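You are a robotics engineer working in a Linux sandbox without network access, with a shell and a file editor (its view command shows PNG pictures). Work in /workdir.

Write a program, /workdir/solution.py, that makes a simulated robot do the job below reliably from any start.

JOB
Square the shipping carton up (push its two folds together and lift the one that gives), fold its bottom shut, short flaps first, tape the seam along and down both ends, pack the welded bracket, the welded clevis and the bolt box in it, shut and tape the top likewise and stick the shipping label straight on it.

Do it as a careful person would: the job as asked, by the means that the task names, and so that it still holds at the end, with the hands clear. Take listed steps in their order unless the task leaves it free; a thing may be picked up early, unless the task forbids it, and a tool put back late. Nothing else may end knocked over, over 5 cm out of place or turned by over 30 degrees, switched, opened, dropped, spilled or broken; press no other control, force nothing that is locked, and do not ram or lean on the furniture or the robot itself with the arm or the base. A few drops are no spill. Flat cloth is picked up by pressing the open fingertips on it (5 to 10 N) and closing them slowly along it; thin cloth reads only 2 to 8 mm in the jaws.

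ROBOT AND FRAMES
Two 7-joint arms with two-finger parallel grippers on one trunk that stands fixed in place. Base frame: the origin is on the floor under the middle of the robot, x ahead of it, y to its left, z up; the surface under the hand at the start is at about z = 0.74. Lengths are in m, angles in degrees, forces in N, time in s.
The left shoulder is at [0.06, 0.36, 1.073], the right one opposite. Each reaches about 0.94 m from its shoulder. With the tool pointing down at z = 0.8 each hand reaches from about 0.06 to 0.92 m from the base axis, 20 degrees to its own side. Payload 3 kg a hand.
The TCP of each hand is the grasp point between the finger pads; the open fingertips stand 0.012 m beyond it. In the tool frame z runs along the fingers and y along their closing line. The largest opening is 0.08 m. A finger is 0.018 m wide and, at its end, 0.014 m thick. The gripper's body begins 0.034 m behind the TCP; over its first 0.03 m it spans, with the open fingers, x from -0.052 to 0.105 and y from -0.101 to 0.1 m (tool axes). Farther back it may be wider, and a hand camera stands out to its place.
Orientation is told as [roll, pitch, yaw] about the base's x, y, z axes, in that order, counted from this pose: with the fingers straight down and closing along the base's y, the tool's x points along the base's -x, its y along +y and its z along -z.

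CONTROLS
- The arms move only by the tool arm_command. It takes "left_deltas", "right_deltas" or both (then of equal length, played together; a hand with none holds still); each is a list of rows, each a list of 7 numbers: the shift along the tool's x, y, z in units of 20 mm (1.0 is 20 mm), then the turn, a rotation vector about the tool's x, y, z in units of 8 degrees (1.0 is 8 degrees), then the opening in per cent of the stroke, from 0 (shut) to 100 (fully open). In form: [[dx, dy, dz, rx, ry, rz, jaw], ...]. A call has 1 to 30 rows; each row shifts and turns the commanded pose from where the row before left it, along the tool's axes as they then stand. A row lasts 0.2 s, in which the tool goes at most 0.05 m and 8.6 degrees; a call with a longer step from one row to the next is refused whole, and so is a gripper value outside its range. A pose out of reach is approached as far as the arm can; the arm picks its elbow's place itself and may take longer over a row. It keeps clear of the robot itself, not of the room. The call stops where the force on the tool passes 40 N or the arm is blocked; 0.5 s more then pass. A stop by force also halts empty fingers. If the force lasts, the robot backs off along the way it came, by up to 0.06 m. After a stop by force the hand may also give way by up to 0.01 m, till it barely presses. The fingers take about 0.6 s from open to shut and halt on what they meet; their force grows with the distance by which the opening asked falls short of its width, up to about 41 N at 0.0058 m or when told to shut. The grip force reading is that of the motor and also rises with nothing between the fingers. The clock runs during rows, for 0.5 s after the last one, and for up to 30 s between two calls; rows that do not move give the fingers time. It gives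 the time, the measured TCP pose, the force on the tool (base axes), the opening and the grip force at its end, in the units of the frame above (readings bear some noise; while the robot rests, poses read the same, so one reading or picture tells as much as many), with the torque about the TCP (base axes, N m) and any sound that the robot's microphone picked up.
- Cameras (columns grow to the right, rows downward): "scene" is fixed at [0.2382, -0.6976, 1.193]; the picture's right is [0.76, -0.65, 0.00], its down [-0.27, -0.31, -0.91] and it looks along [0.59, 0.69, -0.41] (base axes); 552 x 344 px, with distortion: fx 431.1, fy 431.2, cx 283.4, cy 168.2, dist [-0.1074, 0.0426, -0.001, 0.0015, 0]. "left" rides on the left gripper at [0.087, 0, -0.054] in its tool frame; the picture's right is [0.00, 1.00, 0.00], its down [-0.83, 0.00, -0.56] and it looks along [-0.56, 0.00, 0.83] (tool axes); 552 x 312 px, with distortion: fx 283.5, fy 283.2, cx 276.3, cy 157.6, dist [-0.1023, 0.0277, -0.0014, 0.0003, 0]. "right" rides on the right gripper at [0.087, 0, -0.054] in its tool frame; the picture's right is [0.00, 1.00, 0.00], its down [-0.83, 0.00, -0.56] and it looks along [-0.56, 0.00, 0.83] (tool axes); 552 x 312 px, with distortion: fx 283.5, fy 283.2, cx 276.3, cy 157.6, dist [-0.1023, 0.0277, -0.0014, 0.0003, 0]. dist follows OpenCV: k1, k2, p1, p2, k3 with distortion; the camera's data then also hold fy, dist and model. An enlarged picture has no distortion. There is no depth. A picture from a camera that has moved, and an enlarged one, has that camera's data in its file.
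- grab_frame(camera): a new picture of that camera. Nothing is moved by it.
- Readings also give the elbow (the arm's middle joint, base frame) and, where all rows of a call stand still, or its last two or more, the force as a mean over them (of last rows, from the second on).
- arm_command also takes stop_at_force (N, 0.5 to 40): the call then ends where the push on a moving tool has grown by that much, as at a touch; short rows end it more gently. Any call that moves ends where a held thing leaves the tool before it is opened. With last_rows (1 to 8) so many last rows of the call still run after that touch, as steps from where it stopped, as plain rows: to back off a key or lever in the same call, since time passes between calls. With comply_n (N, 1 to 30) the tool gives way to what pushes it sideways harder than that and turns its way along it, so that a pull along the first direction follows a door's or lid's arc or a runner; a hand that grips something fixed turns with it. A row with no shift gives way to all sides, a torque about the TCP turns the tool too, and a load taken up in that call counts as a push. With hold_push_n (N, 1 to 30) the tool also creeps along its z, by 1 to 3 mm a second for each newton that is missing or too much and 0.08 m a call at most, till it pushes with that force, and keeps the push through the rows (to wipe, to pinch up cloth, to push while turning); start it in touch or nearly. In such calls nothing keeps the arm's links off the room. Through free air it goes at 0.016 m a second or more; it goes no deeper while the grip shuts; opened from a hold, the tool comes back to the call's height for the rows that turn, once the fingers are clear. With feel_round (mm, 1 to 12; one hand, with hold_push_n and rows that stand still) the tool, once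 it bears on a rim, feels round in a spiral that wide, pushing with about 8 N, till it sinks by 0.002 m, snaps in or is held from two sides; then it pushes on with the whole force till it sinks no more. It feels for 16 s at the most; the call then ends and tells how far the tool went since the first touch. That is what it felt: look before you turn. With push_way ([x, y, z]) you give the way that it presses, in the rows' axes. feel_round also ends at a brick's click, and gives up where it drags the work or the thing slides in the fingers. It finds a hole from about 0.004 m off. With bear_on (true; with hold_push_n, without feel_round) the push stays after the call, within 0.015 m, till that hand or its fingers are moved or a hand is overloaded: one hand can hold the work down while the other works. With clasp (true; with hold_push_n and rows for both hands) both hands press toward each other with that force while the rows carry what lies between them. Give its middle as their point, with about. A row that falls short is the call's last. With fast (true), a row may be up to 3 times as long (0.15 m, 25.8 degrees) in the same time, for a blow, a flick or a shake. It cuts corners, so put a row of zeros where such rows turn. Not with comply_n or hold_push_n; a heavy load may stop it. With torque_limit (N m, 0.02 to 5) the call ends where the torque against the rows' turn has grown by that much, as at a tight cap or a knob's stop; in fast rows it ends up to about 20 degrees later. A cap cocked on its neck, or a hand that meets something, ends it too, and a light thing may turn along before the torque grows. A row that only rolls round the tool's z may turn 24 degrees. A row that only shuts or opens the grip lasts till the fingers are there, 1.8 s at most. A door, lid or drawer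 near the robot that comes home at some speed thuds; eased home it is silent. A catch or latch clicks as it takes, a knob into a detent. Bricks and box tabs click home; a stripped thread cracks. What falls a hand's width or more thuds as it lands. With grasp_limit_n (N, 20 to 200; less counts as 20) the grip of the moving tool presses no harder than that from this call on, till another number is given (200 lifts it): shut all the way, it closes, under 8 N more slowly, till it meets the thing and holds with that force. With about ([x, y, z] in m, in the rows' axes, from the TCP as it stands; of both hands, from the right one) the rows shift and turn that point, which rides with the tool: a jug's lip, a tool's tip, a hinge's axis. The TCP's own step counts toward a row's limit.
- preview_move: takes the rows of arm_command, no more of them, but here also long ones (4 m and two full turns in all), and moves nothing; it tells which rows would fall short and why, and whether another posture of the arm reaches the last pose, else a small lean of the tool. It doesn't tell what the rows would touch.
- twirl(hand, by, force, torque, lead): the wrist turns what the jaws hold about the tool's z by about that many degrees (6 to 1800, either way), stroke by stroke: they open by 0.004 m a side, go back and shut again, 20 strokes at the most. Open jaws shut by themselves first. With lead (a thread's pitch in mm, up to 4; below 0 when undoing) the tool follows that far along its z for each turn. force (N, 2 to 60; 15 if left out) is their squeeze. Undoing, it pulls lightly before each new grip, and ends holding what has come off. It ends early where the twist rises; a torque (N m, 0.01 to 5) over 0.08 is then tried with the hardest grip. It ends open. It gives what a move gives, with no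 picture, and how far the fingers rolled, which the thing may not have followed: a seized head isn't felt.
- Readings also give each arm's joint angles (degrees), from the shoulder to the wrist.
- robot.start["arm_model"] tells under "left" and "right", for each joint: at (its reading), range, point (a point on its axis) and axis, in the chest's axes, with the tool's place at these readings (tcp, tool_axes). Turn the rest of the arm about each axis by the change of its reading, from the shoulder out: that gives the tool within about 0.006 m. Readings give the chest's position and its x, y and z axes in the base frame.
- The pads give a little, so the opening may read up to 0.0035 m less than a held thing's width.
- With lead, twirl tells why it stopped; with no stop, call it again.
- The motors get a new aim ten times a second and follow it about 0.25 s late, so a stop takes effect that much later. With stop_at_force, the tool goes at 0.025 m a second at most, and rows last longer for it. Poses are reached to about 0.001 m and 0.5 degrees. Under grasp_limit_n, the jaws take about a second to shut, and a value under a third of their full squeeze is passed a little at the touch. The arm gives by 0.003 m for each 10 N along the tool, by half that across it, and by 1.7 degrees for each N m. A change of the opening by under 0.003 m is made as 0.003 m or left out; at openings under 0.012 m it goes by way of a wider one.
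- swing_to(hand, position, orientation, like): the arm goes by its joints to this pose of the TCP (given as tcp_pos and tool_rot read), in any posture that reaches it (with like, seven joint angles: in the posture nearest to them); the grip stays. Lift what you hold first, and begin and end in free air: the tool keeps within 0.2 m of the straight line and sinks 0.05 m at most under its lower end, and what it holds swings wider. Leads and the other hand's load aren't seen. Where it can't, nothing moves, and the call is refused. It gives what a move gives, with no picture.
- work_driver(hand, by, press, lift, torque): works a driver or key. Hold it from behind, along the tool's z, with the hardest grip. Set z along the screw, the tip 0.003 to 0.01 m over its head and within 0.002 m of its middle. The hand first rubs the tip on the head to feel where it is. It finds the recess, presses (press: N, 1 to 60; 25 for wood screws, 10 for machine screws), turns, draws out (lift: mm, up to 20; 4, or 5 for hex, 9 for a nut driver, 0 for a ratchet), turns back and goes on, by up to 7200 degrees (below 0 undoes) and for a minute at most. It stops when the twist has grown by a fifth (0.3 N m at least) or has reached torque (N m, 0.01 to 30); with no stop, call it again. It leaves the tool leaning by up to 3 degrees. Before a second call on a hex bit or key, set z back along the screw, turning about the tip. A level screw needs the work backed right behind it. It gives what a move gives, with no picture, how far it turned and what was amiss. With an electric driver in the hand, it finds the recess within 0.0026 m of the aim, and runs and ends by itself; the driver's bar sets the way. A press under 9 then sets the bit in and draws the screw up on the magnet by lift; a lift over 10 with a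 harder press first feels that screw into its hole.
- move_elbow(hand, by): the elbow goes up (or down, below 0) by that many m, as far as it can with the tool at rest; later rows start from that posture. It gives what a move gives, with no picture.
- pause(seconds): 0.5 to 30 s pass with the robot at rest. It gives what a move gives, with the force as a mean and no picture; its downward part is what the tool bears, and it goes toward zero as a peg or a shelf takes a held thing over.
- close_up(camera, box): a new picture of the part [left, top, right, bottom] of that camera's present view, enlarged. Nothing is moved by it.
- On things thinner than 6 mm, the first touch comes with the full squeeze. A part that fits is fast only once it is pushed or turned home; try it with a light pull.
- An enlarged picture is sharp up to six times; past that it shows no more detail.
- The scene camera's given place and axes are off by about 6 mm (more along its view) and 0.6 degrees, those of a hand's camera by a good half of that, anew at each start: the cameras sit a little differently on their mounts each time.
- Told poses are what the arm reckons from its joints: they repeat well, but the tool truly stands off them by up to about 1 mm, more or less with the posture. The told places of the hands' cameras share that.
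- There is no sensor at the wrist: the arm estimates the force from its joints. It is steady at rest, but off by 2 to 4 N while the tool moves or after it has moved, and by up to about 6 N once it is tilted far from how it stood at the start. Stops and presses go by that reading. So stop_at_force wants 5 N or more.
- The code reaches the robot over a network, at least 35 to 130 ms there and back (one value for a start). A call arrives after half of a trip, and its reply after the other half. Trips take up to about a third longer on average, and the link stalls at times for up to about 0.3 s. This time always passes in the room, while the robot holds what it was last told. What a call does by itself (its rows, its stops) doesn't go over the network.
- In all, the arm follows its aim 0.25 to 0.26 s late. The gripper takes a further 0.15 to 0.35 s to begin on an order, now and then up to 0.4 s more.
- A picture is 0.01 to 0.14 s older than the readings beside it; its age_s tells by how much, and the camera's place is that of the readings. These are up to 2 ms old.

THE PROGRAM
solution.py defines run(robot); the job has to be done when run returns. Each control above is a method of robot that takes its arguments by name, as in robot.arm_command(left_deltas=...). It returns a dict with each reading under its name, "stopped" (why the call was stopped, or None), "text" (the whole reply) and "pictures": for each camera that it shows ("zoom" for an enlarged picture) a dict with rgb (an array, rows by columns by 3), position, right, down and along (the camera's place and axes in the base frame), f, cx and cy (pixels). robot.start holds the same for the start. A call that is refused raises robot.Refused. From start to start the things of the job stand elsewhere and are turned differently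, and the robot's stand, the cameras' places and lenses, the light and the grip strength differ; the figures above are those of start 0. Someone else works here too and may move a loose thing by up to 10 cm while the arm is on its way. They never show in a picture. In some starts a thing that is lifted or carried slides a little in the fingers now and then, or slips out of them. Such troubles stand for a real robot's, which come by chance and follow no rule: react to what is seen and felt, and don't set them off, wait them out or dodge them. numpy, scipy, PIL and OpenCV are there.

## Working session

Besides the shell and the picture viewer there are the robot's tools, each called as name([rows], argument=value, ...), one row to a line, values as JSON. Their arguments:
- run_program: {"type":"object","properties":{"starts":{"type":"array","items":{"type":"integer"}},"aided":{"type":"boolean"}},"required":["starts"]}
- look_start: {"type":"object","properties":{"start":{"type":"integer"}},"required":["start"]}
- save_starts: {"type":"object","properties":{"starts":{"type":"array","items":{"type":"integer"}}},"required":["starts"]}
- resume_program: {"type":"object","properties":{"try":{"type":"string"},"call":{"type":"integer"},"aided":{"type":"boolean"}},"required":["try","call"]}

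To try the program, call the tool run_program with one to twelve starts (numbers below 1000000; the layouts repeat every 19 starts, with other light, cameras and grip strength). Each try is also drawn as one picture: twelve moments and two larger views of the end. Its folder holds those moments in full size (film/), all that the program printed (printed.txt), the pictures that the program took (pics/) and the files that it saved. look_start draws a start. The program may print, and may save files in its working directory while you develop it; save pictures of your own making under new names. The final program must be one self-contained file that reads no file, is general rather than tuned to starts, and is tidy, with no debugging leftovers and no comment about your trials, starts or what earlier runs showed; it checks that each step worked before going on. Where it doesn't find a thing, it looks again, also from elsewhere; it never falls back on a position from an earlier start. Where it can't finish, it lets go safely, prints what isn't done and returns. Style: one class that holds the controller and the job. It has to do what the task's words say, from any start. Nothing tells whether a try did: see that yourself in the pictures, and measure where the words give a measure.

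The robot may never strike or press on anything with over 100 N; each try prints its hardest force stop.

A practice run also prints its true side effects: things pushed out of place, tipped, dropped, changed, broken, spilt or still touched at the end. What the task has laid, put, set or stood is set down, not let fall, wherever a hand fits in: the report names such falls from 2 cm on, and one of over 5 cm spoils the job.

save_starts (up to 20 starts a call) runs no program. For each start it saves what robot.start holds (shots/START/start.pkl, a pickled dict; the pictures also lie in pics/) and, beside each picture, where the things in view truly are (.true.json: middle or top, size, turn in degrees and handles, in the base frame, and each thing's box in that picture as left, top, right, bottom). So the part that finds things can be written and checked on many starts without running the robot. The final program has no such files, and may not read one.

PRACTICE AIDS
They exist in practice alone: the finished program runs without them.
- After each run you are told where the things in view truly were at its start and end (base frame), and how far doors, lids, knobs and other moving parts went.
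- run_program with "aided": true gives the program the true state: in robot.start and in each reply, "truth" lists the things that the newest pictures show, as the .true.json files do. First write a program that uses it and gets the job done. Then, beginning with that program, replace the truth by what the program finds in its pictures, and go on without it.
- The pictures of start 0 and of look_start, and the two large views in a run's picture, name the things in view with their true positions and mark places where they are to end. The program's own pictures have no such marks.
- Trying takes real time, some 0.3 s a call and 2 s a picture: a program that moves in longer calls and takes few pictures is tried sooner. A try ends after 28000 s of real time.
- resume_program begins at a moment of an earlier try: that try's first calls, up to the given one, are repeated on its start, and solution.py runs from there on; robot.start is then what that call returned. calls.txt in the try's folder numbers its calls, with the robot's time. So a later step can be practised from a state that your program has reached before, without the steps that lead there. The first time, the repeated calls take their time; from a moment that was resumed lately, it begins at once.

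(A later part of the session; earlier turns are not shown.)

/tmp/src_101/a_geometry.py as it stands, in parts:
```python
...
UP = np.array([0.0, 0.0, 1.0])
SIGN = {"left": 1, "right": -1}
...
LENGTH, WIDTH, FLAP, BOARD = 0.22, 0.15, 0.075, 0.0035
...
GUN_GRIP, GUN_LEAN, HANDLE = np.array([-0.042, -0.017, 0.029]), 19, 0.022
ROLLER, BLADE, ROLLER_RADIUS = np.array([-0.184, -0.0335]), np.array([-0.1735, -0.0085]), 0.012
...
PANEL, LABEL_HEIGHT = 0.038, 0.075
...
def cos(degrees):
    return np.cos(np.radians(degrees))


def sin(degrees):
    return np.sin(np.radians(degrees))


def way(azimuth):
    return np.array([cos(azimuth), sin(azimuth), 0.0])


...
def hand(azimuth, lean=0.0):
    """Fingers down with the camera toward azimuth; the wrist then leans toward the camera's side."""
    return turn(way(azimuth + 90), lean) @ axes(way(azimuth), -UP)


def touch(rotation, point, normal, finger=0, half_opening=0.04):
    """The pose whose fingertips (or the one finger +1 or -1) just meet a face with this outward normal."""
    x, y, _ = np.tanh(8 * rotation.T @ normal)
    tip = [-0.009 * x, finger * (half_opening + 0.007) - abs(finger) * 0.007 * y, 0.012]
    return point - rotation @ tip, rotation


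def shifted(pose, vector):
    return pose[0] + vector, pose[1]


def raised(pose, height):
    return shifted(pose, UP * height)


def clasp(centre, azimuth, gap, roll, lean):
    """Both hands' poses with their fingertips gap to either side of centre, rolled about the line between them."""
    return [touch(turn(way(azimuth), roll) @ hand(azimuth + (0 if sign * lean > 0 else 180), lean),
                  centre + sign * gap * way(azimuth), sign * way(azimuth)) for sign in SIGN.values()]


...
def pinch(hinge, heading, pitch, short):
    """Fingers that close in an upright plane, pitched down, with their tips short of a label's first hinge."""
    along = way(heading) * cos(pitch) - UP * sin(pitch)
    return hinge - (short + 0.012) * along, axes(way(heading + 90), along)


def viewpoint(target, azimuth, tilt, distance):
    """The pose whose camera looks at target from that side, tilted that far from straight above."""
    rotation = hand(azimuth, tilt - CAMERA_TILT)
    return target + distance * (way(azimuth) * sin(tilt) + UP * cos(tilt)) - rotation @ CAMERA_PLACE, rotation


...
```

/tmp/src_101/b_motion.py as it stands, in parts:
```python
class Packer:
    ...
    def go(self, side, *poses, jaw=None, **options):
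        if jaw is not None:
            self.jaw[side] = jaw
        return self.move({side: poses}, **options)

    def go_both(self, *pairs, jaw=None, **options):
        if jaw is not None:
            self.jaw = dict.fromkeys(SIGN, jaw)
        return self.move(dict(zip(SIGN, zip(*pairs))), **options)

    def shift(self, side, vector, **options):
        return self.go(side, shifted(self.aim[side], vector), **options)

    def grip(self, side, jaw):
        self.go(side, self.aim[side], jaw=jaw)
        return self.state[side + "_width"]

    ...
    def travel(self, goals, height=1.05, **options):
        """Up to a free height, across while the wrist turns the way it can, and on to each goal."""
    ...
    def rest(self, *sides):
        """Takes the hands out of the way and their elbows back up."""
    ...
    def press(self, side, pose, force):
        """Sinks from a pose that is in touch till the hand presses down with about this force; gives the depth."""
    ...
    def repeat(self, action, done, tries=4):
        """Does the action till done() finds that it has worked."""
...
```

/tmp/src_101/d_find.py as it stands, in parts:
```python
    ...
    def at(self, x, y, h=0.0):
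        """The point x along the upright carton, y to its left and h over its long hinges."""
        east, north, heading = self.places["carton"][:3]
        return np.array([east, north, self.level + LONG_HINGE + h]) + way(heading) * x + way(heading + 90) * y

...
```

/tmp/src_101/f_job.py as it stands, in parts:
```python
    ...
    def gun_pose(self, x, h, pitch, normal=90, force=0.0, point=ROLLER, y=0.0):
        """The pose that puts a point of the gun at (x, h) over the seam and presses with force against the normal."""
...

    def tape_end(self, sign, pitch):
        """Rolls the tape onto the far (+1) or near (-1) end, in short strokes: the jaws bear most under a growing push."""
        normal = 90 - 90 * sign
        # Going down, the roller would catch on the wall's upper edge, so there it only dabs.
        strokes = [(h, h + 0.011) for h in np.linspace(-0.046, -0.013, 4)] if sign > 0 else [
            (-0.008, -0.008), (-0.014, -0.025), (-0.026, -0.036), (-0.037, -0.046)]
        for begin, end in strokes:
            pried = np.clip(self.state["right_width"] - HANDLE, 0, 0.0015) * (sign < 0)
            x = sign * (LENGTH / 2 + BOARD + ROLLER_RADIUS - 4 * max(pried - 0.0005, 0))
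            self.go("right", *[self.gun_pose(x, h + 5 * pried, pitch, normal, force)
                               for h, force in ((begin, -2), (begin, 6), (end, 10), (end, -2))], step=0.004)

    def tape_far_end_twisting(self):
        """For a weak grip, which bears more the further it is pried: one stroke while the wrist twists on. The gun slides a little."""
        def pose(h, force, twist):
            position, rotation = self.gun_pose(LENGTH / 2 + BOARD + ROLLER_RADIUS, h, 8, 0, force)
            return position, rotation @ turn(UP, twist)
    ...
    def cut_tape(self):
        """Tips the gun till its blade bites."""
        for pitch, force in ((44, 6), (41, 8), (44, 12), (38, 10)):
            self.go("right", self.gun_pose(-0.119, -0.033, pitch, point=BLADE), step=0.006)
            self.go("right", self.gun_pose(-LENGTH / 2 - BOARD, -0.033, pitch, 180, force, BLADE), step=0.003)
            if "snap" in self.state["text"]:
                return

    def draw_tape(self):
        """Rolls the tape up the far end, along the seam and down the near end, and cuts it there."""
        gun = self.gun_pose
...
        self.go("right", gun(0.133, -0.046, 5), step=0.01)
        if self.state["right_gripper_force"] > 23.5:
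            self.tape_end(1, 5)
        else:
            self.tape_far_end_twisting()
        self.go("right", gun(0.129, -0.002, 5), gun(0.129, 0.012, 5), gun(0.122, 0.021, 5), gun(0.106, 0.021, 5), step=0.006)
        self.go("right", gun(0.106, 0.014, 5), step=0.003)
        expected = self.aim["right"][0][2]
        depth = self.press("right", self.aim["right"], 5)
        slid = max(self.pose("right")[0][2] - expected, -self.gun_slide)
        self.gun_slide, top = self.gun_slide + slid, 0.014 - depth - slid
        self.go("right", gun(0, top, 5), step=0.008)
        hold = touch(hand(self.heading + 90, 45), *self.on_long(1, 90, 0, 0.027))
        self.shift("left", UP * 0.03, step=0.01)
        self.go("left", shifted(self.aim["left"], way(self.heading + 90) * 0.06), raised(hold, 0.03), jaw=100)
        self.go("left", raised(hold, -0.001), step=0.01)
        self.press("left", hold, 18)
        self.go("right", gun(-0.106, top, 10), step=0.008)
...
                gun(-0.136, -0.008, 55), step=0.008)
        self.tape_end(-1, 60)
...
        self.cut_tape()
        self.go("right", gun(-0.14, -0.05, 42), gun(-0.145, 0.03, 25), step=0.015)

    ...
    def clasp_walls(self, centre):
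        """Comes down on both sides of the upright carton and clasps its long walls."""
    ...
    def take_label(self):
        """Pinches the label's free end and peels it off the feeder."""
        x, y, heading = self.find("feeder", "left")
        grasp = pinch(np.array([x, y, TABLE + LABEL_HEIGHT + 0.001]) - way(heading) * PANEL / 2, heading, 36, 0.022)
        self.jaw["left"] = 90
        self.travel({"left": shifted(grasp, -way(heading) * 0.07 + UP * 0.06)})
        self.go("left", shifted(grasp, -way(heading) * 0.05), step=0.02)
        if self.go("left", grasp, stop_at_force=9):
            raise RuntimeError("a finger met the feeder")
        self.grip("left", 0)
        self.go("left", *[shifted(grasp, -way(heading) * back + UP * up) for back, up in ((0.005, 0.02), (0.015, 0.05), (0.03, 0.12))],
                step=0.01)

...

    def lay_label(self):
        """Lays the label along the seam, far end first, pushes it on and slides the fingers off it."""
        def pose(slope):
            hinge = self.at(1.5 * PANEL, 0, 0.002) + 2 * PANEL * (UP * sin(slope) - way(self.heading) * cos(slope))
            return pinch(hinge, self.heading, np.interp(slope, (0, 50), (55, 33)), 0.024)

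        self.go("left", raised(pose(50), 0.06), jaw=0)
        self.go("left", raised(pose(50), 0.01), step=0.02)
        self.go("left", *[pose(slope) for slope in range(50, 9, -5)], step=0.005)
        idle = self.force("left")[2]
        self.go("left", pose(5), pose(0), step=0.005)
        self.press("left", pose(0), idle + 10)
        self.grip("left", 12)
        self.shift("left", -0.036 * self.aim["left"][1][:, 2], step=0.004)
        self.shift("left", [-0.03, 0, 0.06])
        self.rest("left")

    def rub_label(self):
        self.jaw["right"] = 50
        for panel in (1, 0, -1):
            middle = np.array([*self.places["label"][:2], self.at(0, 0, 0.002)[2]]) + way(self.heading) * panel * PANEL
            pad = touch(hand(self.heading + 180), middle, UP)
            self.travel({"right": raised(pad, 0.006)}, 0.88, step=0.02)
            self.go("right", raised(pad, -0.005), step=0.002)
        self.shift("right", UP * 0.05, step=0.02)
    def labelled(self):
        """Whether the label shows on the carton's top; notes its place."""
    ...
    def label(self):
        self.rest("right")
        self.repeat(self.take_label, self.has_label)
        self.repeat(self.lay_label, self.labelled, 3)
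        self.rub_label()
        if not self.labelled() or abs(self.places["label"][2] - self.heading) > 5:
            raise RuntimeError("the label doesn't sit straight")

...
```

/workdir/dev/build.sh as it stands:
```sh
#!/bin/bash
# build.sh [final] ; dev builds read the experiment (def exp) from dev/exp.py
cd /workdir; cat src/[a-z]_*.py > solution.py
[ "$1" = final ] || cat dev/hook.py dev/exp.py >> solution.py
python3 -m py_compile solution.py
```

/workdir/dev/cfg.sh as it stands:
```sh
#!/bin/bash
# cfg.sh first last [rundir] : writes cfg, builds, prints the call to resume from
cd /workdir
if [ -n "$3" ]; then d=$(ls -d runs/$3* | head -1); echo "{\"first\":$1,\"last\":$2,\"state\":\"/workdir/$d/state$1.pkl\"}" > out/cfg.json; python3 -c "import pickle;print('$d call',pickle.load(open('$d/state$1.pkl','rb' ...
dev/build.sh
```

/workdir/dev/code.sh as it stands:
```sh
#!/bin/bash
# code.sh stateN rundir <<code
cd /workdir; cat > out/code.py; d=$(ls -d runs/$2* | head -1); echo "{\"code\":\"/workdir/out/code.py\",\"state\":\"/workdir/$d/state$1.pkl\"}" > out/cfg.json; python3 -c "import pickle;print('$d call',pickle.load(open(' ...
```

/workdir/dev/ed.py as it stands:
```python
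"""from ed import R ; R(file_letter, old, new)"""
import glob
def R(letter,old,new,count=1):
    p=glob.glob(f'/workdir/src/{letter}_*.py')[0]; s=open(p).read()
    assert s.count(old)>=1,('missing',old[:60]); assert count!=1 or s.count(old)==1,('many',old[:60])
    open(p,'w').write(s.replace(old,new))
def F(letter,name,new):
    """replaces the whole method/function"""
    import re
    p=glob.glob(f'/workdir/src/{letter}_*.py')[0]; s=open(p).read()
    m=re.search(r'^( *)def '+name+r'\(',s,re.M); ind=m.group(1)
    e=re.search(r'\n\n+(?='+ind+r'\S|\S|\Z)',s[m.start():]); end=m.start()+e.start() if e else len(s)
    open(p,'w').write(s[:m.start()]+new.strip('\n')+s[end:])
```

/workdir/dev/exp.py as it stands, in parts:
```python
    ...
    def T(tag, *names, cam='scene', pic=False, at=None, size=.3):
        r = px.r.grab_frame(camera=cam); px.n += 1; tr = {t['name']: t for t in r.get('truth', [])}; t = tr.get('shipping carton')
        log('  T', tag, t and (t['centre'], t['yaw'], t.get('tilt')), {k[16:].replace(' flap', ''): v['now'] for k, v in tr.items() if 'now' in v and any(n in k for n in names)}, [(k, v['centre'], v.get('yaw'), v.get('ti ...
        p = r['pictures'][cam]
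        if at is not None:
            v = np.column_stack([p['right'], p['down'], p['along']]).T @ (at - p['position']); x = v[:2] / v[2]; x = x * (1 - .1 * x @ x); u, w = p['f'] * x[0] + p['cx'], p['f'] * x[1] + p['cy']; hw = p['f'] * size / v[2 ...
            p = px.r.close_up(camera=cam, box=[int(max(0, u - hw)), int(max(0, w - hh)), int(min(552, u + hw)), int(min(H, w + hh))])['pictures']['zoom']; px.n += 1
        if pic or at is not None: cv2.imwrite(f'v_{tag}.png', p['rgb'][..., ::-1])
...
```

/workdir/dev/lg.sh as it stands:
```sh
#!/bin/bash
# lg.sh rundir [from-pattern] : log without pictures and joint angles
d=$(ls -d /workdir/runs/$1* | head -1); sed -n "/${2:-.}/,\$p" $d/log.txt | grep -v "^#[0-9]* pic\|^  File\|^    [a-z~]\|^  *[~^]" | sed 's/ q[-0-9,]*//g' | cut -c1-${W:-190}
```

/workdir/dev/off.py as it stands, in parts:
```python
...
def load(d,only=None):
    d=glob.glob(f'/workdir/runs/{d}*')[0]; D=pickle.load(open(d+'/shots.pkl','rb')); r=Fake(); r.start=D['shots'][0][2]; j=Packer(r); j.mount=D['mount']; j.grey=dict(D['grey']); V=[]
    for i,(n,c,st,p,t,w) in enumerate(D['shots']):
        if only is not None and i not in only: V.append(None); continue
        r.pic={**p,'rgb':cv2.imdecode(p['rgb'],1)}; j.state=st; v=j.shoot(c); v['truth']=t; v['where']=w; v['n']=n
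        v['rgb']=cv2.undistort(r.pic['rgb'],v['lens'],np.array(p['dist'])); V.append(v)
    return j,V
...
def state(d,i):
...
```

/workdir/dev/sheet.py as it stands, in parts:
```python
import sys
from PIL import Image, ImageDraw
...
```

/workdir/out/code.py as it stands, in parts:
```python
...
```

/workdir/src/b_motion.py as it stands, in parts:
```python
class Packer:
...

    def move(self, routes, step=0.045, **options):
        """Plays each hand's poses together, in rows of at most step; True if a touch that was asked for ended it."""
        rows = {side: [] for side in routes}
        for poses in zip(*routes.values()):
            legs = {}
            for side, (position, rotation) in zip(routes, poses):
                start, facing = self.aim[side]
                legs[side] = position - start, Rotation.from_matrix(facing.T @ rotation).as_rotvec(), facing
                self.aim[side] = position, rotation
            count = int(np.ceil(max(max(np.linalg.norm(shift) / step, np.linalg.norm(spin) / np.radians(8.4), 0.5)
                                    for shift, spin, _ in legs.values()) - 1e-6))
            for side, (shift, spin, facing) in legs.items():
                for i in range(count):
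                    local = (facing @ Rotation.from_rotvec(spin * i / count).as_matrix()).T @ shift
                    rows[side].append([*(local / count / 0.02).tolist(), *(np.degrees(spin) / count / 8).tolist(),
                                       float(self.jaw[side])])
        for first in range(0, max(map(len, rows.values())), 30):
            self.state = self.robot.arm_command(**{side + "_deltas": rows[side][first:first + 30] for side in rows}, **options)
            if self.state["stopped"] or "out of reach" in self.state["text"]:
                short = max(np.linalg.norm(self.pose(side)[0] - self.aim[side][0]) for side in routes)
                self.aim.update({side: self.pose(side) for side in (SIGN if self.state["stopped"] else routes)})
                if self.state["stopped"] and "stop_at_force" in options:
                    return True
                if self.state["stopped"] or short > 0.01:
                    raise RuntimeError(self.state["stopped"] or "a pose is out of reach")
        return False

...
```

```bash
cd /workdir/dev; python3 - <<'EOF'
from ed import *
F('f','lay_label','''
    def lay_label(self):
        """Lays the label along the seam, far end first; the right hand pins that end while the left fingers slide off."""
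        def pose(slope):
            hinge = self.at(1.5 * PANEL, 0, 0.002) + 2 * PANEL * (UP * sin(slope) - way(self.heading) * cos(slope))
            return pinch(hinge, self.heading, np.interp(slope, (0, 50), (55, 33)), 0.024)

        pin = touch(hand(self.heading - 75, 45), self.at(0.036, -0.02, 0.002), UP)
        beside = shifted(pin, UP * 0.04 - way(self.heading + 90) * 0.1)
        self.jaw = dict.fromkeys(SIGN, 0)
        self.travel({"right": beside}, 0.98)
        self.go("left", raised(pose(50), 0.06))
        self.go("left", raised(pose(50), 0.01), step=0.02)
        self.go("left", *[pose(slope) for slope in range(50, -1, -5)], step=0.005)
        self.go("right", raised(pin, 0.012), step=0.02)
        idle = self.force("right")[2]
        self.go("right", raised(pin, -0.002), step=0.004)
        self.press("right", self.aim["right"], idle + 10)
        self.grip("left", 12)
        self.shift("left", -0.036 * self.aim["left"][1][:, 2], step=0.004)
        self.shift("left", [-0.03, 0, 0.06])
        self.go("right", raised(pin, 0.02), beside, step=0.02)
        self.rest("left")
''')
R('f','TABLE + LABEL_HEIGHT + 0.001]','TABLE + LABEL_HEIGHT + 0.003]')
R('f','''        self.rest("right")
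        self.repeat(self.take_label''','''        self.rest("right")
        self.repeat(self.take_label''')
F('f','tape_end','''
    def tape_end(self, sign, pitch):
        """Rolls the tape onto the far (+1) or near (-1) end, in short strokes: the jaws bear most under a growing push."""
        # Going down, the roller would catch on the wall's upper edge, so there it only dabs.
        strokes = {1: [(-0.047, -0.039), (-0.031, -0.02), (-0.013, -0.002)], -1: [(-0.009, -0.009), (-0.02, -0.031), (-0.037, -0.046)]}
        deeper = 0.0
        for begin, end in strokes[sign]:
            for more in (0.0, 0.0025, 0.0025):
                deeper = min(deeper + more, 0.006)
                sag = 5 * np.clip(self.state["right_width"] - HANDLE, 0, 0.0015)
                x = sign * (LENGTH / 2 + BOARD + ROLLER_RADIUS - deeper)
                self.go("right", *[self.gun_pose(x, h + sag, pitch, 90 - 90 * sign, force)
                                   for h, force in ((begin, -8), (begin, 6), (end, 10), (end, -8))], step=0.004)
                if self.heard("rip"):
                    break
''')
R('f','if "snap" in self.state["text"]:','if self.heard("snap"):')
R('b','''    def move(self, routes''','''    def heard(self, sound):
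        return sound in str(self.state.get("heard"))

    def move(self, routes''')
R('f','self.go("right", gun(-0.131, -0.046, 60), step=0.004)\n        ','')
EOF
cd ..; grep -n "def draw_tape" -A32 src/f_job.py; dev/cfg.sh 8 8 101_start275
```

```text
377:    def draw_tape(self):
378-        """Rolls the tape up the far end, along the seam and down the near end, and cuts it there."""
379-        gun = self.gun_pose
380-        self.go("right", *self.gun_route(), gun(0.14, -0.046, 5))
381-        self.go("right", gun(0.133, -0.046, 5), step=0.01)
382-        if self.state["right_gripper_force"] > 23.5:
383-            self.tape_end(1, 5)
384-        else:
385-            self.tape_far_end_twisting()
386-        self.go("right", gun(0.129, -0.002, 5), gun(0.129, 0.012, 5), gun(0.122, 0.021, 5), gun(0.106, 0.021, 5), step=0.006)
387-        self.go("right", gun(0.106, 0.014, 5), step=0.003)
388-        expected = self.aim["right"][0][2]
389-        depth = self.press("right", self.aim["right"], 5)
390-        slid = max(self.pose("right")[0][2] - expected, -self.gun_slide)
391-        self.gun_slide, top = self.gun_slide + slid, 0.014 - depth - slid
392-        self.go("right", gun(0, top, 5), step=0.008)
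393-        hold = touch(hand(self.heading + 90, 45), *self.on_long(1, 90, 0, 0.027))
394-        self.shift("left", UP * 0.03, step=0.01)
395-        self.go("left", shifted(self.aim["left"], way(self.heading + 90) * 0.06), raised(hold, 0.03), jaw=100)
396-        self.go("left", raised(hold, -0.001), step=0.01)
397-        self.press("left", hold, 18)
398-        self.go("right", gun(-0.106, top, 10), step=0.008)
399-        self.go("right", gun(-0.108, 0.02, 14), gun(-0.122, 0.022, 25), gun(-0.136, 0.014, 35), gun(-0.139, -0.002, 48),
400-                gun(-0.136, -0.008, 55), step=0.008)
401-        self.tape_end(-1, 60)
402-        self.cut_tape()
403-        self.go("right", gun(-0.14, -0.05, 42), gun(-0.145, 0.03, 25), step=0.015)
404-
405-    def return_gun(self):
406-        home = shifted(self.carried[2], -way(self.gun_home[2]) * self.gun_slide)
407-        self.go("right", self.gun_pose(-0.03, 0.06, 15, y=-0.03), self.gun_pose(0.05, 0.05, 20, y=-0.17), self.beside_carton(),
408-                raised(home, 0.05))
409-        self.set_down(home)
runs/101_start275 call 366
```

resume_program(try="101_start275", call=366, aided=true)

```text
start 275: the program ran to its end; ended at 863 s after 33 calls; force stops 0; side effects: none; picture: runs/103_start275/film.png
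truly, at the start (base frame, m): shipping carton middle [0.73, -0.225, 0.742], turned -90.0 degrees; welded bracket middle [0.693, -0.057, 0.759], turned -128.0 degrees; shipping carton inside top [0.685, -0.225, 0.818], turned -90.0 degrees; welded clevis middle [0.646, 0.134, 0.759], turned -104.0 degrees; bolt box middle [0.768, 0.122, 0.756], turned 112.0 degrees; shipping label middle [0.82, -0.01, 0.815], turned -90.0 degrees; shipping carton left bottom flap middle [0.645, -0.19, 0.748], turned to 0.0 degrees (shut 90.0, open 0.0); shipping carton front bottom flap middle [0.641, -0.225, 0.742], turned to 0.0 degrees (shut 90.0, open 0.0); shipping carton back bottom flap middle [0.641, -0.375, 0.751], turned to 0.0 degrees (shut 90.0, open 0.0); shipping carton right bottom flap middle [0.645, -0.41, 0.744], turned to -0.0 degrees (shut 90.0, open 0.0); shipping carton left wall middle [0.73, -0.19, 0.748], turned to 2.0 degrees (shut 90.0, open 0.0); label feeder middle [0.846, -0.01, 0.777], turned -90.0 degrees; shipping carton back wall middle [0.73, -0.375, 0.751], turned to 178.0 degrees (shut 90.0, open 0.0); shipping carton right wall middle [0.73, -0.41, 0.744], turned to 2.0 degrees (shut 90.0, open 0.0)
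truly, at the end (base frame, m): shipping carton middle [0.668, -0.35, 0.792], turned 173.0 degrees; shipping label middle [0.672, -0.273, 0.845], turned -98.0 degrees; shipping carton front top flap middle [0.673, -0.312, 0.843], turned to 90.2 degrees (shut 90.0, open 0.0); shipping carton right top flap middle [0.602, -0.262, 0.839], turned to 89.9 degrees (shut 90.0, open 0.0); shipping carton right wall middle [0.564, -0.259, 0.792], turned to 87.5 degrees (shut 90.0, open 0.0); shipping carton back top flap middle [0.677, -0.234, 0.843], turned to 90.2 degrees (shut 90.0, open 0.0); shipping carton left top flap middle [0.748, -0.284, 0.839], turned to 89.9 degrees (shut 90.0, open 0.0); shipping carton front bottom flap middle [0.673, -0.312, 0.742], turned to 90.0 degrees (shut 90.0, open 0.0); red tape gun middle [0.752, -0.604, 0.769], turned 10.0 degrees; shipping carton back wall middle [0.681, -0.197, 0.792], turned to 92.5 degrees (shut 90.0, open 0.0)
truly, parts that move: shipping carton left bottom flap turns from 90 (shut) to 0 (open) degrees: 0 at the start, 0 to 0 on the way, 0 at the end; shipping carton front bottom flap turns from 90 (shut) to 0 (open) degrees: 0 at the start, 0 to 90 on the way, 90 at the end; shipping carton back bottom flap turns from 90 (shut) to 0 (open) degrees: 0 at the start, 0 to 0 on the way, 0 at the end; shipping carton right bottom flap turns from 90 (shut) to 0 (open) degrees: -0 at the start, -0 to -0 on the way, -0 at the end; shipping carton left wall turns from 90 (shut) to 0 (open) degrees: 2 at the start, 2 to 87.5 on the way, 87.5 at the end; shipping carton back wall turns from 90 (shut) to 0 (open) degrees: 178 at the start, 92.5 to 178 on the way, 92.5 at the end; shipping carton right wall turns from 90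 (shut) to 0 (open) degrees: 2 at the start, 2 to 87.5 on the way, 87.5 at the end; shipping carton right top flap turns from 90 (shut) to 0 (open) degrees: 90 at the start, 89.9 to 90 on the way, 89.9 at the end
```

```bash
cd /workdir; W=170 dev/lg.sh 103_start275 | tail -36
```

```text
==== step 8 stick the label on after call 366 {'carton': [0.675, -0.273, -7.288, 92.4], 'gun': [0.748, -0.606, 9.89], 'feeder': [0.821, -0.01, 0.091]} 0.528 0.34399999999
#367 790 rest/travel R 498,-501,1069 F-1,-0,-0 w48.0
#368 795 look/travel L 746,-7,969 F-0,-2,1 w79.7
  >> spot feeder [ 0.8205 -0.0102  0.2507] match 1.00 truth ([0.846, -0.01, 0.777], -90.0, 0)
#370 800 take_label/travel L 702,-10,896 F-2,-0,1 w71.6
#371 801 repeat/take_label L 723,-10,837 F-3,1,3 w71.6
#372 804 repeat/take_label L 773,-9,836 F-4,2,1 w71.6
#373 805 take_label/grip L 772,-10,837 F-1,0,1 w0.3g40
#374 809 repeat/take_label L 742,-10,957 F-2,1,1 w0.3g40
#375 814 lay_label/travel R 695,-398,901 F-2,-2,0 w0.0g29
#376 816 repeat/lay_label L 651,-269,982 F-4,1,1 w0.3g40
#377 817 repeat/lay_label L 651,-269,930 F-3,0,2 w0.3g40
#378 822 repeat/lay_label L 633,-267,874 F-4,-1,3 w0.3g40
#379 824 repeat/lay_label R 707,-300,872 F-1,-4,2 w0.0g29
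#380 825 repeat/lay_label R 707,-298,860 F-3,-2,8 w0.0g29
#381 826 lay_label/press R 708,-298,860 F-4,-2,11 w0.0g30
#382 827 lay_label/grip L 633,-267,872 F-4,1,1 w10.2
#383 830 repeat/lay_label L 613,-264,902 F-1,-1,-1 w10.2
#384 831 repeat/lay_label L 583,-264,962 F-2,1,0 w10.2
#385 833 repeat/lay_label R 695,-398,900 F0,-1,0 w0.0g29
#386 838 rest/travel L 500,501,1070 F-2,-1,2 w10.2
#387 843 look/travel R 689,-275,995 F-2,-1,2 w0.0g30
#389 846 rub_label/travel R 708,-278,863 F-2,1,2 w40.0
#390 848 label/rub_label R 708,-278,857 F-6,-0,12 w40.0
#391 849 rub_label/travel R 670,-274,862 F-2,-1,2 w40.0
#392 851 label/rub_label R 671,-273,858 F-5,-2,13 w40.0
#393 853 rub_label/travel R 633,-268,863 F-2,-1,1 w40.0
#394 855 label/rub_label R 633,-269,857 F-6,-0,14 w40.0
#395 856 label/rub_label R 632,-269,902 F-3,-1,1 w40.0
#396 858 look/travel R 689,-276,996 F-2,-2,3 w40.0
==== end after call 397
#398 861 rest/travel R 499,-501,1069 F-1,-2,1 w40.0
#399 863 rest R 500,-500,1070 F-2,-2,4 w40.0
```

```bash
cd /workdir; cat > out/tmp.txt <<'EOF'
self.rest("right")
self.take_label()
def pose(slope):
    hinge = self.at(1.5 * PANEL, 0, 0.002) + 2 * PANEL * (UP * sin(slope) - way(self.heading) * cos(slope))
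    return pinch(hinge, self.heading, np.interp(slope, (0, 50), (55, 33)), 0.024)
pin = touch(hand(self.heading - 75, 45), self.at(0.036, -0.02, 0.002), UP)
beside = shifted(pin, UP * 0.04 - way(self.heading + 90) * 0.1)
self.jaw = dict.fromkeys(SIGN, 0)
self.travel({"right": beside}, 0.98)
self.go("left", raised(pose(50), 0.06))
self.go("left", raised(pose(50), 0.01), step=0.02)
self.go("left", *[pose(slope) for slope in range(50, -1, -5)], step=0.005)
self.go("right", raised(pin, 0.012), step=0.02)
self.go("right", raised(pin, -0.0015), step=0.004)
self.go("right", raised(pin, 0.02), beside, step=0.02)
self.travel({"right": viewpoint(self.at(0, 0, 0.02), self.heading - 90, 72, 0.26)}, 0.95)
def P(tag): T(tag, 'label', cam='right', at=self.at(0, 0, 0.025), size=.2)
P('c')
self.grip("left", 12); P('d')
self.shift("left", -0.012 * self.aim["left"][1][:, 2], step=0.004); P('e')
self.shift("left", -0.024 * self.aim["left"][1][:, 2], step=0.004); P('f')
self.shift("left", [-0.03, 0, 0.06]); P('g')
self.rest("left")
self.labelled(); self.rub_label()
self.travel({"right": viewpoint(self.at(0, 0, 0.02), self.heading - 90, 72, 0.26)}, 0.95); P('h')
EOF
dev/code.sh 8 101_start275 < out/tmp.txt
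```

```text
runs/101_start275 call 366
```

resume_program(try="101_start275", call=366, aided=true)

```text
start 275: the program ran to its end; ended at 865 s after 43 calls; force stops 0; side effects: none; picture: runs/104_start275/film.png
truly, at the start (base frame, m): shipping carton middle [0.73, -0.225, 0.742], turned -90.0 degrees; welded bracket middle [0.693, -0.057, 0.759], turned -128.0 degrees; shipping carton inside top [0.685, -0.225, 0.818], turned -90.0 degrees; welded clevis middle [0.646, 0.134, 0.759], turned -104.0 degrees; bolt box middle [0.768, 0.122, 0.756], turned 112.0 degrees; shipping label middle [0.82, -0.01, 0.815], turned -90.0 degrees; shipping carton left bottom flap middle [0.645, -0.19, 0.748], turned to 0.0 degrees (shut 90.0, open 0.0); shipping carton front bottom flap middle [0.641, -0.225, 0.742], turned to 0.0 degrees (shut 90.0, open 0.0); shipping carton back bottom flap middle [0.641, -0.375, 0.751], turned to 0.0 degrees (shut 90.0, open 0.0); shipping carton right bottom flap middle [0.645, -0.41, 0.744], turned to -0.0 degrees (shut 90.0, open 0.0); shipping carton left wall middle [0.73, -0.19, 0.748], turned to 2.0 degrees (shut 90.0, open 0.0); label feeder middle [0.846, -0.01, 0.777], turned -90.0 degrees; shipping carton back wall middle [0.73, -0.375, 0.751], turned to 178.0 degrees (shut 90.0, open 0.0); shipping carton right wall middle [0.73, -0.41, 0.744], turned to 2.0 degrees (shut 90.0, open 0.0)
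truly, at the end (base frame, m): shipping carton middle [0.668, -0.35, 0.792], turned 173.0 degrees; shipping label middle [0.491, 0.496, 1.008], turned 1.0 degrees; shipping carton front top flap middle [0.673, -0.312, 0.843], turned to 90.2 degrees (shut 90.0, open 0.0); shipping carton left top flap middle [0.748, -0.284, 0.839], turned to 89.9 degrees (shut 90.0, open 0.0); shipping carton right top flap middle [0.602, -0.263, 0.839], turned to 89.9 degrees (shut 90.0, open 0.0); shipping carton back top flap middle [0.677, -0.235, 0.843], turned to 90.2 degrees (shut 90.0, open 0.0); shipping carton front bottom flap middle [0.673, -0.312, 0.742], turned to 90.0 degrees (shut 90.0, open 0.0); shipping carton right wall middle [0.564, -0.259, 0.792], turned to 87.5 degrees (shut 90.0, open 0.0); shipping carton left wall middle [0.786, -0.288, 0.792], turned to 87.5 degrees (shut 90.0, open 0.0); shipping carton back wall middle [0.681, -0.197, 0.792], turned to 92.5 degrees (shut 90.0, open 0.0); red tape gun middle [0.752, -0.604, 0.769], turned 10.0 degrees
truly, parts that move: shipping carton left bottom flap turns from 90 (shut) to 0 (open) degrees: 0 at the start, 0 to 0 on the way, 0 at the end; shipping carton front bottom flap turns from 90 (shut) to 0 (open) degrees: 0 at the start, 0 to 90 on the way, 90 at the end; shipping carton back bottom flap turns from 90 (shut) to 0 (open) degrees: 0 at the start, 0 to 0 on the way, 0 at the end; shipping carton right bottom flap turns from 90 (shut) to 0 (open) degrees: -0 at the start, -0 to -0 on the way, -0 at the end; shipping carton left wall turns from 90 (shut) to 0 (open) degrees: 2 at the start, 2 to 87.5 on the way, 87.5 at the end; shipping carton back wall turns from 90 (shut) to 0 (open) degrees: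 178 at the start, 92.5 to 178 on the way, 92.5 at the end; shipping carton right wall turns from 90 (shut) to 0 (open) degrees: 2 at the start, 2 to 87.5 on the way, 87.5 at the end; shipping carton right top flap turns from 90 (shut) to 0 (open) degrees: 90 at the start, 89.9 to 90 on the way, 89.9 at the end
```

```bash
cd /workdir; W=330 dev/lg.sh 104_start275 | cut -c1-330 | sed "s/.*{} \[('ship/  T [('ship/" | sed -n '11,26p' | cut -c1-120; d=runs/104_start275; python3 dev/sheet.py out/a.png 3 0.8 $(find $d -name 'v_*.png' | sort)
```

```text
#377 817  L 651,-269,931 F-3,-1,2 w0.3g40
#378 822  L 633,-267,880 F-4,2,12 w0.3g40
#379 824  R 707,-299,873 F-2,-3,2 w0.0g30
#380 825  R 708,-298,860 F-3,-2,6 w0.0g30
#381 828  R 694,-398,900 F0,-1,0 w0.0g29
#382 830 travel R 656,-416,954 F-1,-1,1 w0.0g29
  T [('shipping label', [0.685, -0.275, 0.86], -97.0, 0), ('label feeder', [0.846, -0.01, 0.777], -90.0, 0)] L [-4.1, 4.
#385 832 grip L 634,-267,879 F-1,-0,1 w10.2
  T [('shipping label', [0.687, -0.275, 0.859], -97.0, 14), ('label feeder', [0.846, -0.01, 0.777], -90.0, 0)] L [-1.1, 
#388 833  L 627,-265,882 F-2,-0,0 w10.2
  T [('shipping label', [0.68, -0.274, 0.86], -97.0, 16), ('label feeder', [0.846, -0.01, 0.777], -90.0, 0)] L [-1.6, -0
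#391 835  L 613,-264,902 F-2,2,1 w10.2
  T [('shipping label', [0.662, -0.271, 0.87], -97.0, 27), ('label feeder', [0.846, -0.01, 0.777], -90.0, 0)] L [-1.7, 1
#394 837  L 583,-264,962 F-0,-0,2 w10.2
  T [('shipping label', [0.609, -0.268, 0.906], -97.0, 63), ('label feeder', [0.846, -0.01, 0.777], -90.0, 0)] L [-0.4, 
#397 843 rest/travel L 499,501,1071 F0,-1,-2 w9.6
```

View /workdir/out/a.png

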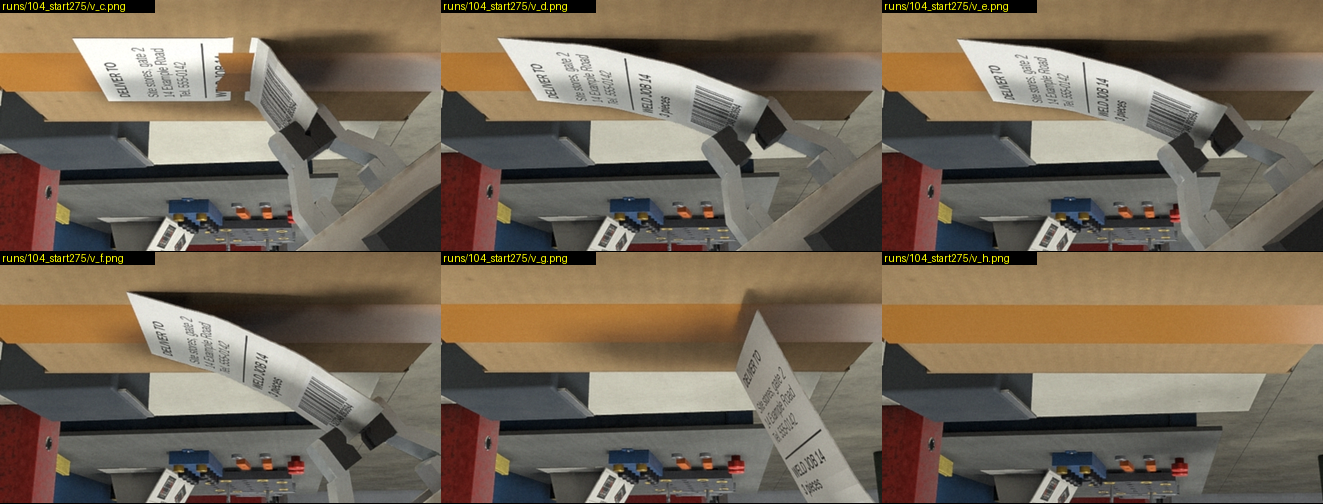

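```bash
cd /workdir; cat > out/tmp.txt <<'EOF'
self.rest("right")
self.take_label()
def pose(slope):
    hinge = self.at(1.5 * PANEL, 0, 0.002) + 2 * PANEL * (UP * sin(slope) - way(self.heading) * cos(slope))
    return pinch(hinge, self.heading, np.interp(slope, (0, 50), (55, 33)), 0.024)
def pin(x, y): return touch(hand(self.heading - 75, 45), self.at(x, y, 0.002), UP)
beside = shifted(pin(.036, -.02), UP * 0.04 - way(self.heading + 90) * 0.1)
self.jaw = dict.fromkeys(SIGN, 0)
self.travel({"right": beside}, 0.98)
self.go("left", raised(pose(50), 0.06))
self.go("left", raised(pose(50), 0.01), step=0.02)
self.go("left", *[pose(slope) for slope in range(50, 4, -5)], step=0.005)
for k, (x, y, F) in enumerate([(.036, -.02, 8), (.036, -.02, 14), (.04, -.005, 14), (.04, -.02, 24)]):
    p = pin(x, y)
    self.go("right", raised(p, 0.012), step=0.02)
    idle = self.force("right")[2]
    self.go("right", raised(p, -0.001), step=0.004)
    self.press("right", self.aim["right"], idle + F)
    self.go("right", raised(p, 0.02), beside, step=0.02)
    self.shift("left", UP * 0.02, step=0.005)
    T(f'k{k}', 'shipping label', cam='right', pic=True)
    self.shift("left", -UP * 0.02, step=0.005)
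EOF
dev/code.sh 8 101_start275 < out/tmp.txt
```

```text
runs/101_start275 call 366
```

resume_program(try="101_start275", call=366, aided=true)

```text
start 275: the program ran to its end; ended at 863 s after 44 calls; force stops 0; side effects: dp label is still touched; picture: runs/105_start275/film.png
truly, at the start (base frame, m): shipping carton middle [0.73, -0.225, 0.742], turned -90.0 degrees; welded bracket middle [0.693, -0.057, 0.759], turned -128.0 degrees; shipping carton inside top [0.685, -0.225, 0.818], turned -90.0 degrees; welded clevis middle [0.646, 0.134, 0.759], turned -104.0 degrees; bolt box middle [0.768, 0.122, 0.756], turned 112.0 degrees; shipping label middle [0.82, -0.01, 0.815], turned -90.0 degrees; shipping carton left bottom flap middle [0.645, -0.19, 0.748], turned to 0.0 degrees (shut 90.0, open 0.0); shipping carton front bottom flap middle [0.641, -0.225, 0.742], turned to 0.0 degrees (shut 90.0, open 0.0); shipping carton back bottom flap middle [0.641, -0.375, 0.751], turned to 0.0 degrees (shut 90.0, open 0.0); shipping carton right bottom flap middle [0.645, -0.41, 0.744], turned to -0.0 degrees (shut 90.0, open 0.0); shipping carton left wall middle [0.73, -0.19, 0.748], turned to 2.0 degrees (shut 90.0, open 0.0); label feeder middle [0.846, -0.01, 0.777], turned -90.0 degrees; shipping carton back wall middle [0.73, -0.375, 0.751], turned to 178.0 degrees (shut 90.0, open 0.0); shipping carton right wall middle [0.73, -0.41, 0.744], turned to 2.0 degrees (shut 90.0, open 0.0)
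truly, at the end (base frame, m): shipping carton middle [0.668, -0.35, 0.792], turned 173.0 degrees; shipping label middle [0.681, -0.273, 0.862], turned -98.0 degrees; shipping carton right top flap middle [0.602, -0.262, 0.839], turned to 89.8 degrees (shut 90.0, open 0.0); shipping carton back top flap middle [0.677, -0.235, 0.843], turned to 90.0 degrees (shut 90.0, open 0.0); shipping carton front top flap middle [0.673, -0.312, 0.843], turned to 90.1 degrees (shut 90.0, open 0.0); shipping carton right wall middle [0.564, -0.259, 0.792], turned to 87.5 degrees (shut 90.0, open 0.0); shipping carton back wall middle [0.681, -0.197, 0.792], turned to 92.5 degrees (shut 90.0, open 0.0); shipping carton left top flap middle [0.748, -0.284, 0.839], turned to 89.8 degrees (shut 90.0, open 0.0); shipping carton front bottom flap middle [0.673, -0.312, 0.742], turned to 90.0 degrees (shut 90.0, open 0.0); shipping carton left wall middle [0.786, -0.287, 0.792], turned to 87.5 degrees (shut 90.0, open 0.0); red tape gun middle [0.752, -0.604, 0.769], turned 10.0 degrees; label feeder middle [0.846, -0.01, 0.777], turned -90.0 degrees; leaflet middle [1.099, -0.32, 0.873], turned -90.0 degrees
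truly, parts that move: shipping carton left bottom flap turns from 90 (shut) to 0 (open) degrees: 0 at the start, 0 to 0 on the way, 0 at the end; shipping carton front bottom flap turns from 90 (shut) to 0 (open) degrees: 0 at the start, 0 to 90 on the way, 90 at the end; shipping carton back bottom flap turns from 90 (shut) to 0 (open) degrees: 0 at the start, 0 to 0 on the way, 0 at the end; shipping carton right bottom flap turns from 90 (shut) to 0 (open) degrees: -0 at the start, -0 to -0 on the way, -0 at the end; shipping carton left wall turns from 90 (shut) to 0 (open) degrees: 2 at the start, 2 to 87.5 on the way, 87.5 at the end; shipping carton back wall turns from 90 (shut) to 0 (open) degrees: 178 at the start, 92.5 to 178 on the way, 92.5 at the end; shipping carton right wall turns from 90 (shut) to 0 (open) degrees: 2 at the start, 2 to 87.5 on the way, 87.5 at the end; shipping carton right top flap turns from 90 (shut) to 0 (open) degrees: 90 at the start, 89.8 to 90 on the way, 89.8 at the end
```

```bash
cd /workdir; W=330 dev/lg.sh 105_start275 | cut -c1-330 | sed "s/.*{} \[('ship/  T [('ship/" | sed -n '12,60p' | cut -c1-100; d=runs/105_start275; python3 dev/sheet.py out/a.png 2 1 $(find $d -name 'v_*.png' | sort)
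```

```text
#378 822  L 633,-266,879 F-4,1,2 w0.3g40
#379 823  R 707,-299,872 F0,-3,2 w0.0g30
#380 825  R 708,-299,860 F-0,-2,5 w0.0g29
#381 826 press R 708,-299,860 F-1,-2,9 w0.0g30
#382 828  R 695,-398,900 F0,-2,1 w0.0g29
#383 829  L 632,-267,899 F-1,0,-0 w0.3g40
  T [('shipping label', [0.678, -0.273, 0.872], -98.0, 28)] L [-0.8, 0.1, -0.4] R [-0.2, -2.3, 1.0]
#385 831  L 633,-267,878 F-2,-1,2 w0.3g40
#386 833  R 708,-300,872 F-0,-2,1 w0.0g30
#387 834  R 708,-299,860 F-1,-2,5 w0.0g30
#388 835 press R 708,-299,860 F-4,-2,12 w0.0g29
#389 836 press R 708,-299,860 F-5,-2,14 w0.0g29
#390 838  R 695,-397,900 F-0,-1,1 w0.0g29
#391 840  L 633,-267,899 F-1,-0,-0 w0.3g40
  T [('shipping label', [0.678, -0.273, 0.872], -98.0, 28)] L [-1.2, -0.2, -0.1] R [-0.6, -0.3, 1.3]
#393 841  L 633,-267,879 F-2,1,2 w0.3g40
#394 843  R 714,-284,872 F-1,-3,2 w0.0g29
#395 844  R 714,-284,860 F-3,-2,5 w0.0g29
#396 846 press R 714,-284,860 F-6,-2,13 w0.0g29
#397 846 press R 714,-284,860 F-6,-2,13 w0.0g30
#398 847 press R 714,-284,860 F-7,-2,15 w0.0g30
#399 849  R 694,-397,900 F-1,-1,2 w0.0g29
#400 851  L 632,-267,899 F-1,-0,2 w0.3g40
  T [('shipping label', [0.678, -0.273, 0.872], -98.0, 28)] L [-1.3, -0.3, 1.5] R [-0.6, -0.9, 1.7]
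#402 852  L 633,-267,879 F-3,-0,2 w0.3g40
#403 854  R 712,-298,872 F-0,-4,-0 w0.0g29
#404 856  R 712,-298,860 F-0,-1,5 w0.0g29
#405 857 press R 712,-298,860 F-7,-2,18 w0.0g30
#406 858 press R 712,-298,860 F-8,-2,22 w0.0g29
#407 860  R 695,-397,900 F1,-0,1 w0.0g29
#408 861  L 632,-267,899 F-1,0,0 w0.3g40
  T [('shipping label', [0.678, -0.273, 0.872], -98.0, 28)] L [-1.3, 0.0, 0.0] R [1.1, -0.6, 1.4]
#410 863  L 633,-267,879 F-3,0,2 w0.3g40
```

View /workdir/out/a.png

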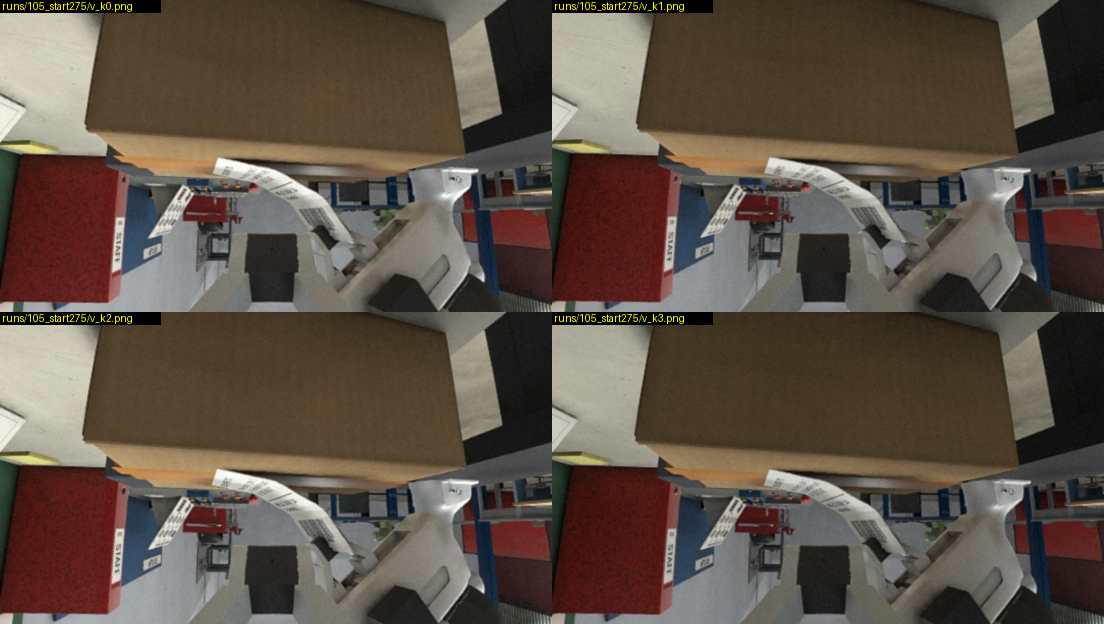

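```bash
cd /workdir; python3 - <<'EOF'
import pickle
for r in ('103_start275','101_start284'):
    D=pickle.load(open(f'runs/{r}/shots.pkl','rb'))
    for s in D['shots'][-3:]:
        print(r,s[0],{k:v for k,v in s[4].items() if 'label' in k or 'tape' in k and 'gun' not in k})
EOF
cat > out/tmp.txt <<'EOF'
self.rest("right")
self.take_label()
self.lay_label()
def drag(tag, x, F):
    self.jaw["right"] = 20
    pad = touch(hand(self.heading + 180), self.at(x, 0, 0.002), UP)
    self.travel({"right": raised(pad, 0.006)}, 0.88, step=0.02)
    self.go("right", raised(pad, -F / 2800), step=0.002)
    self.shift("right", way(self.heading + 90) * 0.012, step=0.003)
    self.shift("right", UP * 0.1, step=0.02)
    T(tag, 'shipping label', cam='right', pic=True)
T('a', 'shipping label', cam='scene')
drag('b', 0.042, 3)
drag('c', -0.036, 3)
drag('d', 0.0, 3)
self.labelled(); self.rub_label()
T('e', 'shipping label', cam='scene')
drag('f', 0.042, 3)
start = self.at(0.0, 0) * [1, 1, 0] + UP * 0.815
def hold(centre, roll): return clasp(centre, self.heading + 90, 0.069, -roll, np.interp(roll, (0, 90, 120, 180), (-60, -80, -90, -135)))
self.clasp_walls(start)
self.go_both(hold(start, 0), hold(start + UP * 0.05, 0), hold(start + UP * 0.13, 0), step=0.02)
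self.go_both(*[hold(start + UP * 0.13, roll) for roll in range(5, 91, 5)])
T('g', 'shipping label', cam='scene', at=start + UP * .13, size=.4)
self.go_both(*[hold(start + UP * 0.13, roll) for roll in range(95, 151, 5)])
T('h', 'shipping label', cam='scene', at=start + UP * .13, size=.4)
EOF
dev/code.sh 8 101_start275 < out/tmp.txt
```

```text
103_start275 369 {'shipping label': {'name': 'shipping label', 'centre': [0.82, -0.01, 0.815], 'size': [0.076, 0.114, 0.0], 'yaw': -90.0, 'tilt': 0, 'foot_top_z': [0.814, 0.816]}, 'label feeder': {'name': 'label feeder', 'centre': [0.846, -0.01, 0.777], 'size': [0.12, 0.118, 0.075], 'yaw': -90.0, 'tilt': 0, 'foot_top_z': [0.74, 0.815]}}
103_start275 388 {'shipping label': {'name': 'shipping label', 'centre': [0.672, -0.273, 0.845], 'size': [0.076, 0.114, 0.0], 'yaw': -98.0, 'tilt': 0, 'foot_top_z': [0.845, 0.845]}, 'label feeder': {'name': 'label feeder', 'centre': [0.846, -0.01, 0.777], 'size': [0.12, 0.118, 0.075], 'yaw': -90.0, 'tilt': 0, 'foot_top_z': [0.74, 0.815]}}
103_start275 397 {'shipping label': {'name': 'shipping label', 'centre': [0.672, -0.273, 0.845], 'size': [0.076, 0.114, 0.0], 'yaw': -98.0, 'tilt': 0, 'foot_top_z': [0.845, 0.845]}, 'label feeder': {'name': 'label feeder', 'centre': [0.846, -0.01, 0.777], 'size': [0.12, 0.118, 0.075], 'yaw': -90.0, 'tilt': 0, 'foot_top_z': [0.74, 0.815]}}
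101_start284 371 {'shipping label': {'name': 'shipping label', 'centre': [0.82, -0.06, 0.815], 'size': [0.076, 0.114, 0.0], 'yaw': -90.0, 'tilt': 0, 'foot_top_z': [0.814, 0.816]}, 'label feeder': {'name': 'label feeder', 'centre': [0.846, -0.06, 0.777], 'size': [0.12, 0.118, 0.075], 'yaw': -90.0, 'tilt': 0, 'foot_top_z': [0.74, 0.815]}}
101_start284 389 {'shipping label': {'name': 'shipping label', 'centre': [0.668, -0.271, 0.845], 'size': [0.076, 0.114, 0.0], 'yaw': -99.0, 'tilt': 0, 'foot_top_z': [0.845, 0.845]}}
101_start284 398 {'shipping label': {'name': 'shipping label', 'centre': [0.668, -0.271, 0.845], 'size': [0.076, 0.114, 0.0], 'yaw': -99.0, 'tilt': 0, 'foot_top_z': [0.845, 0.845]}}
runs/101_start275 call 366
```

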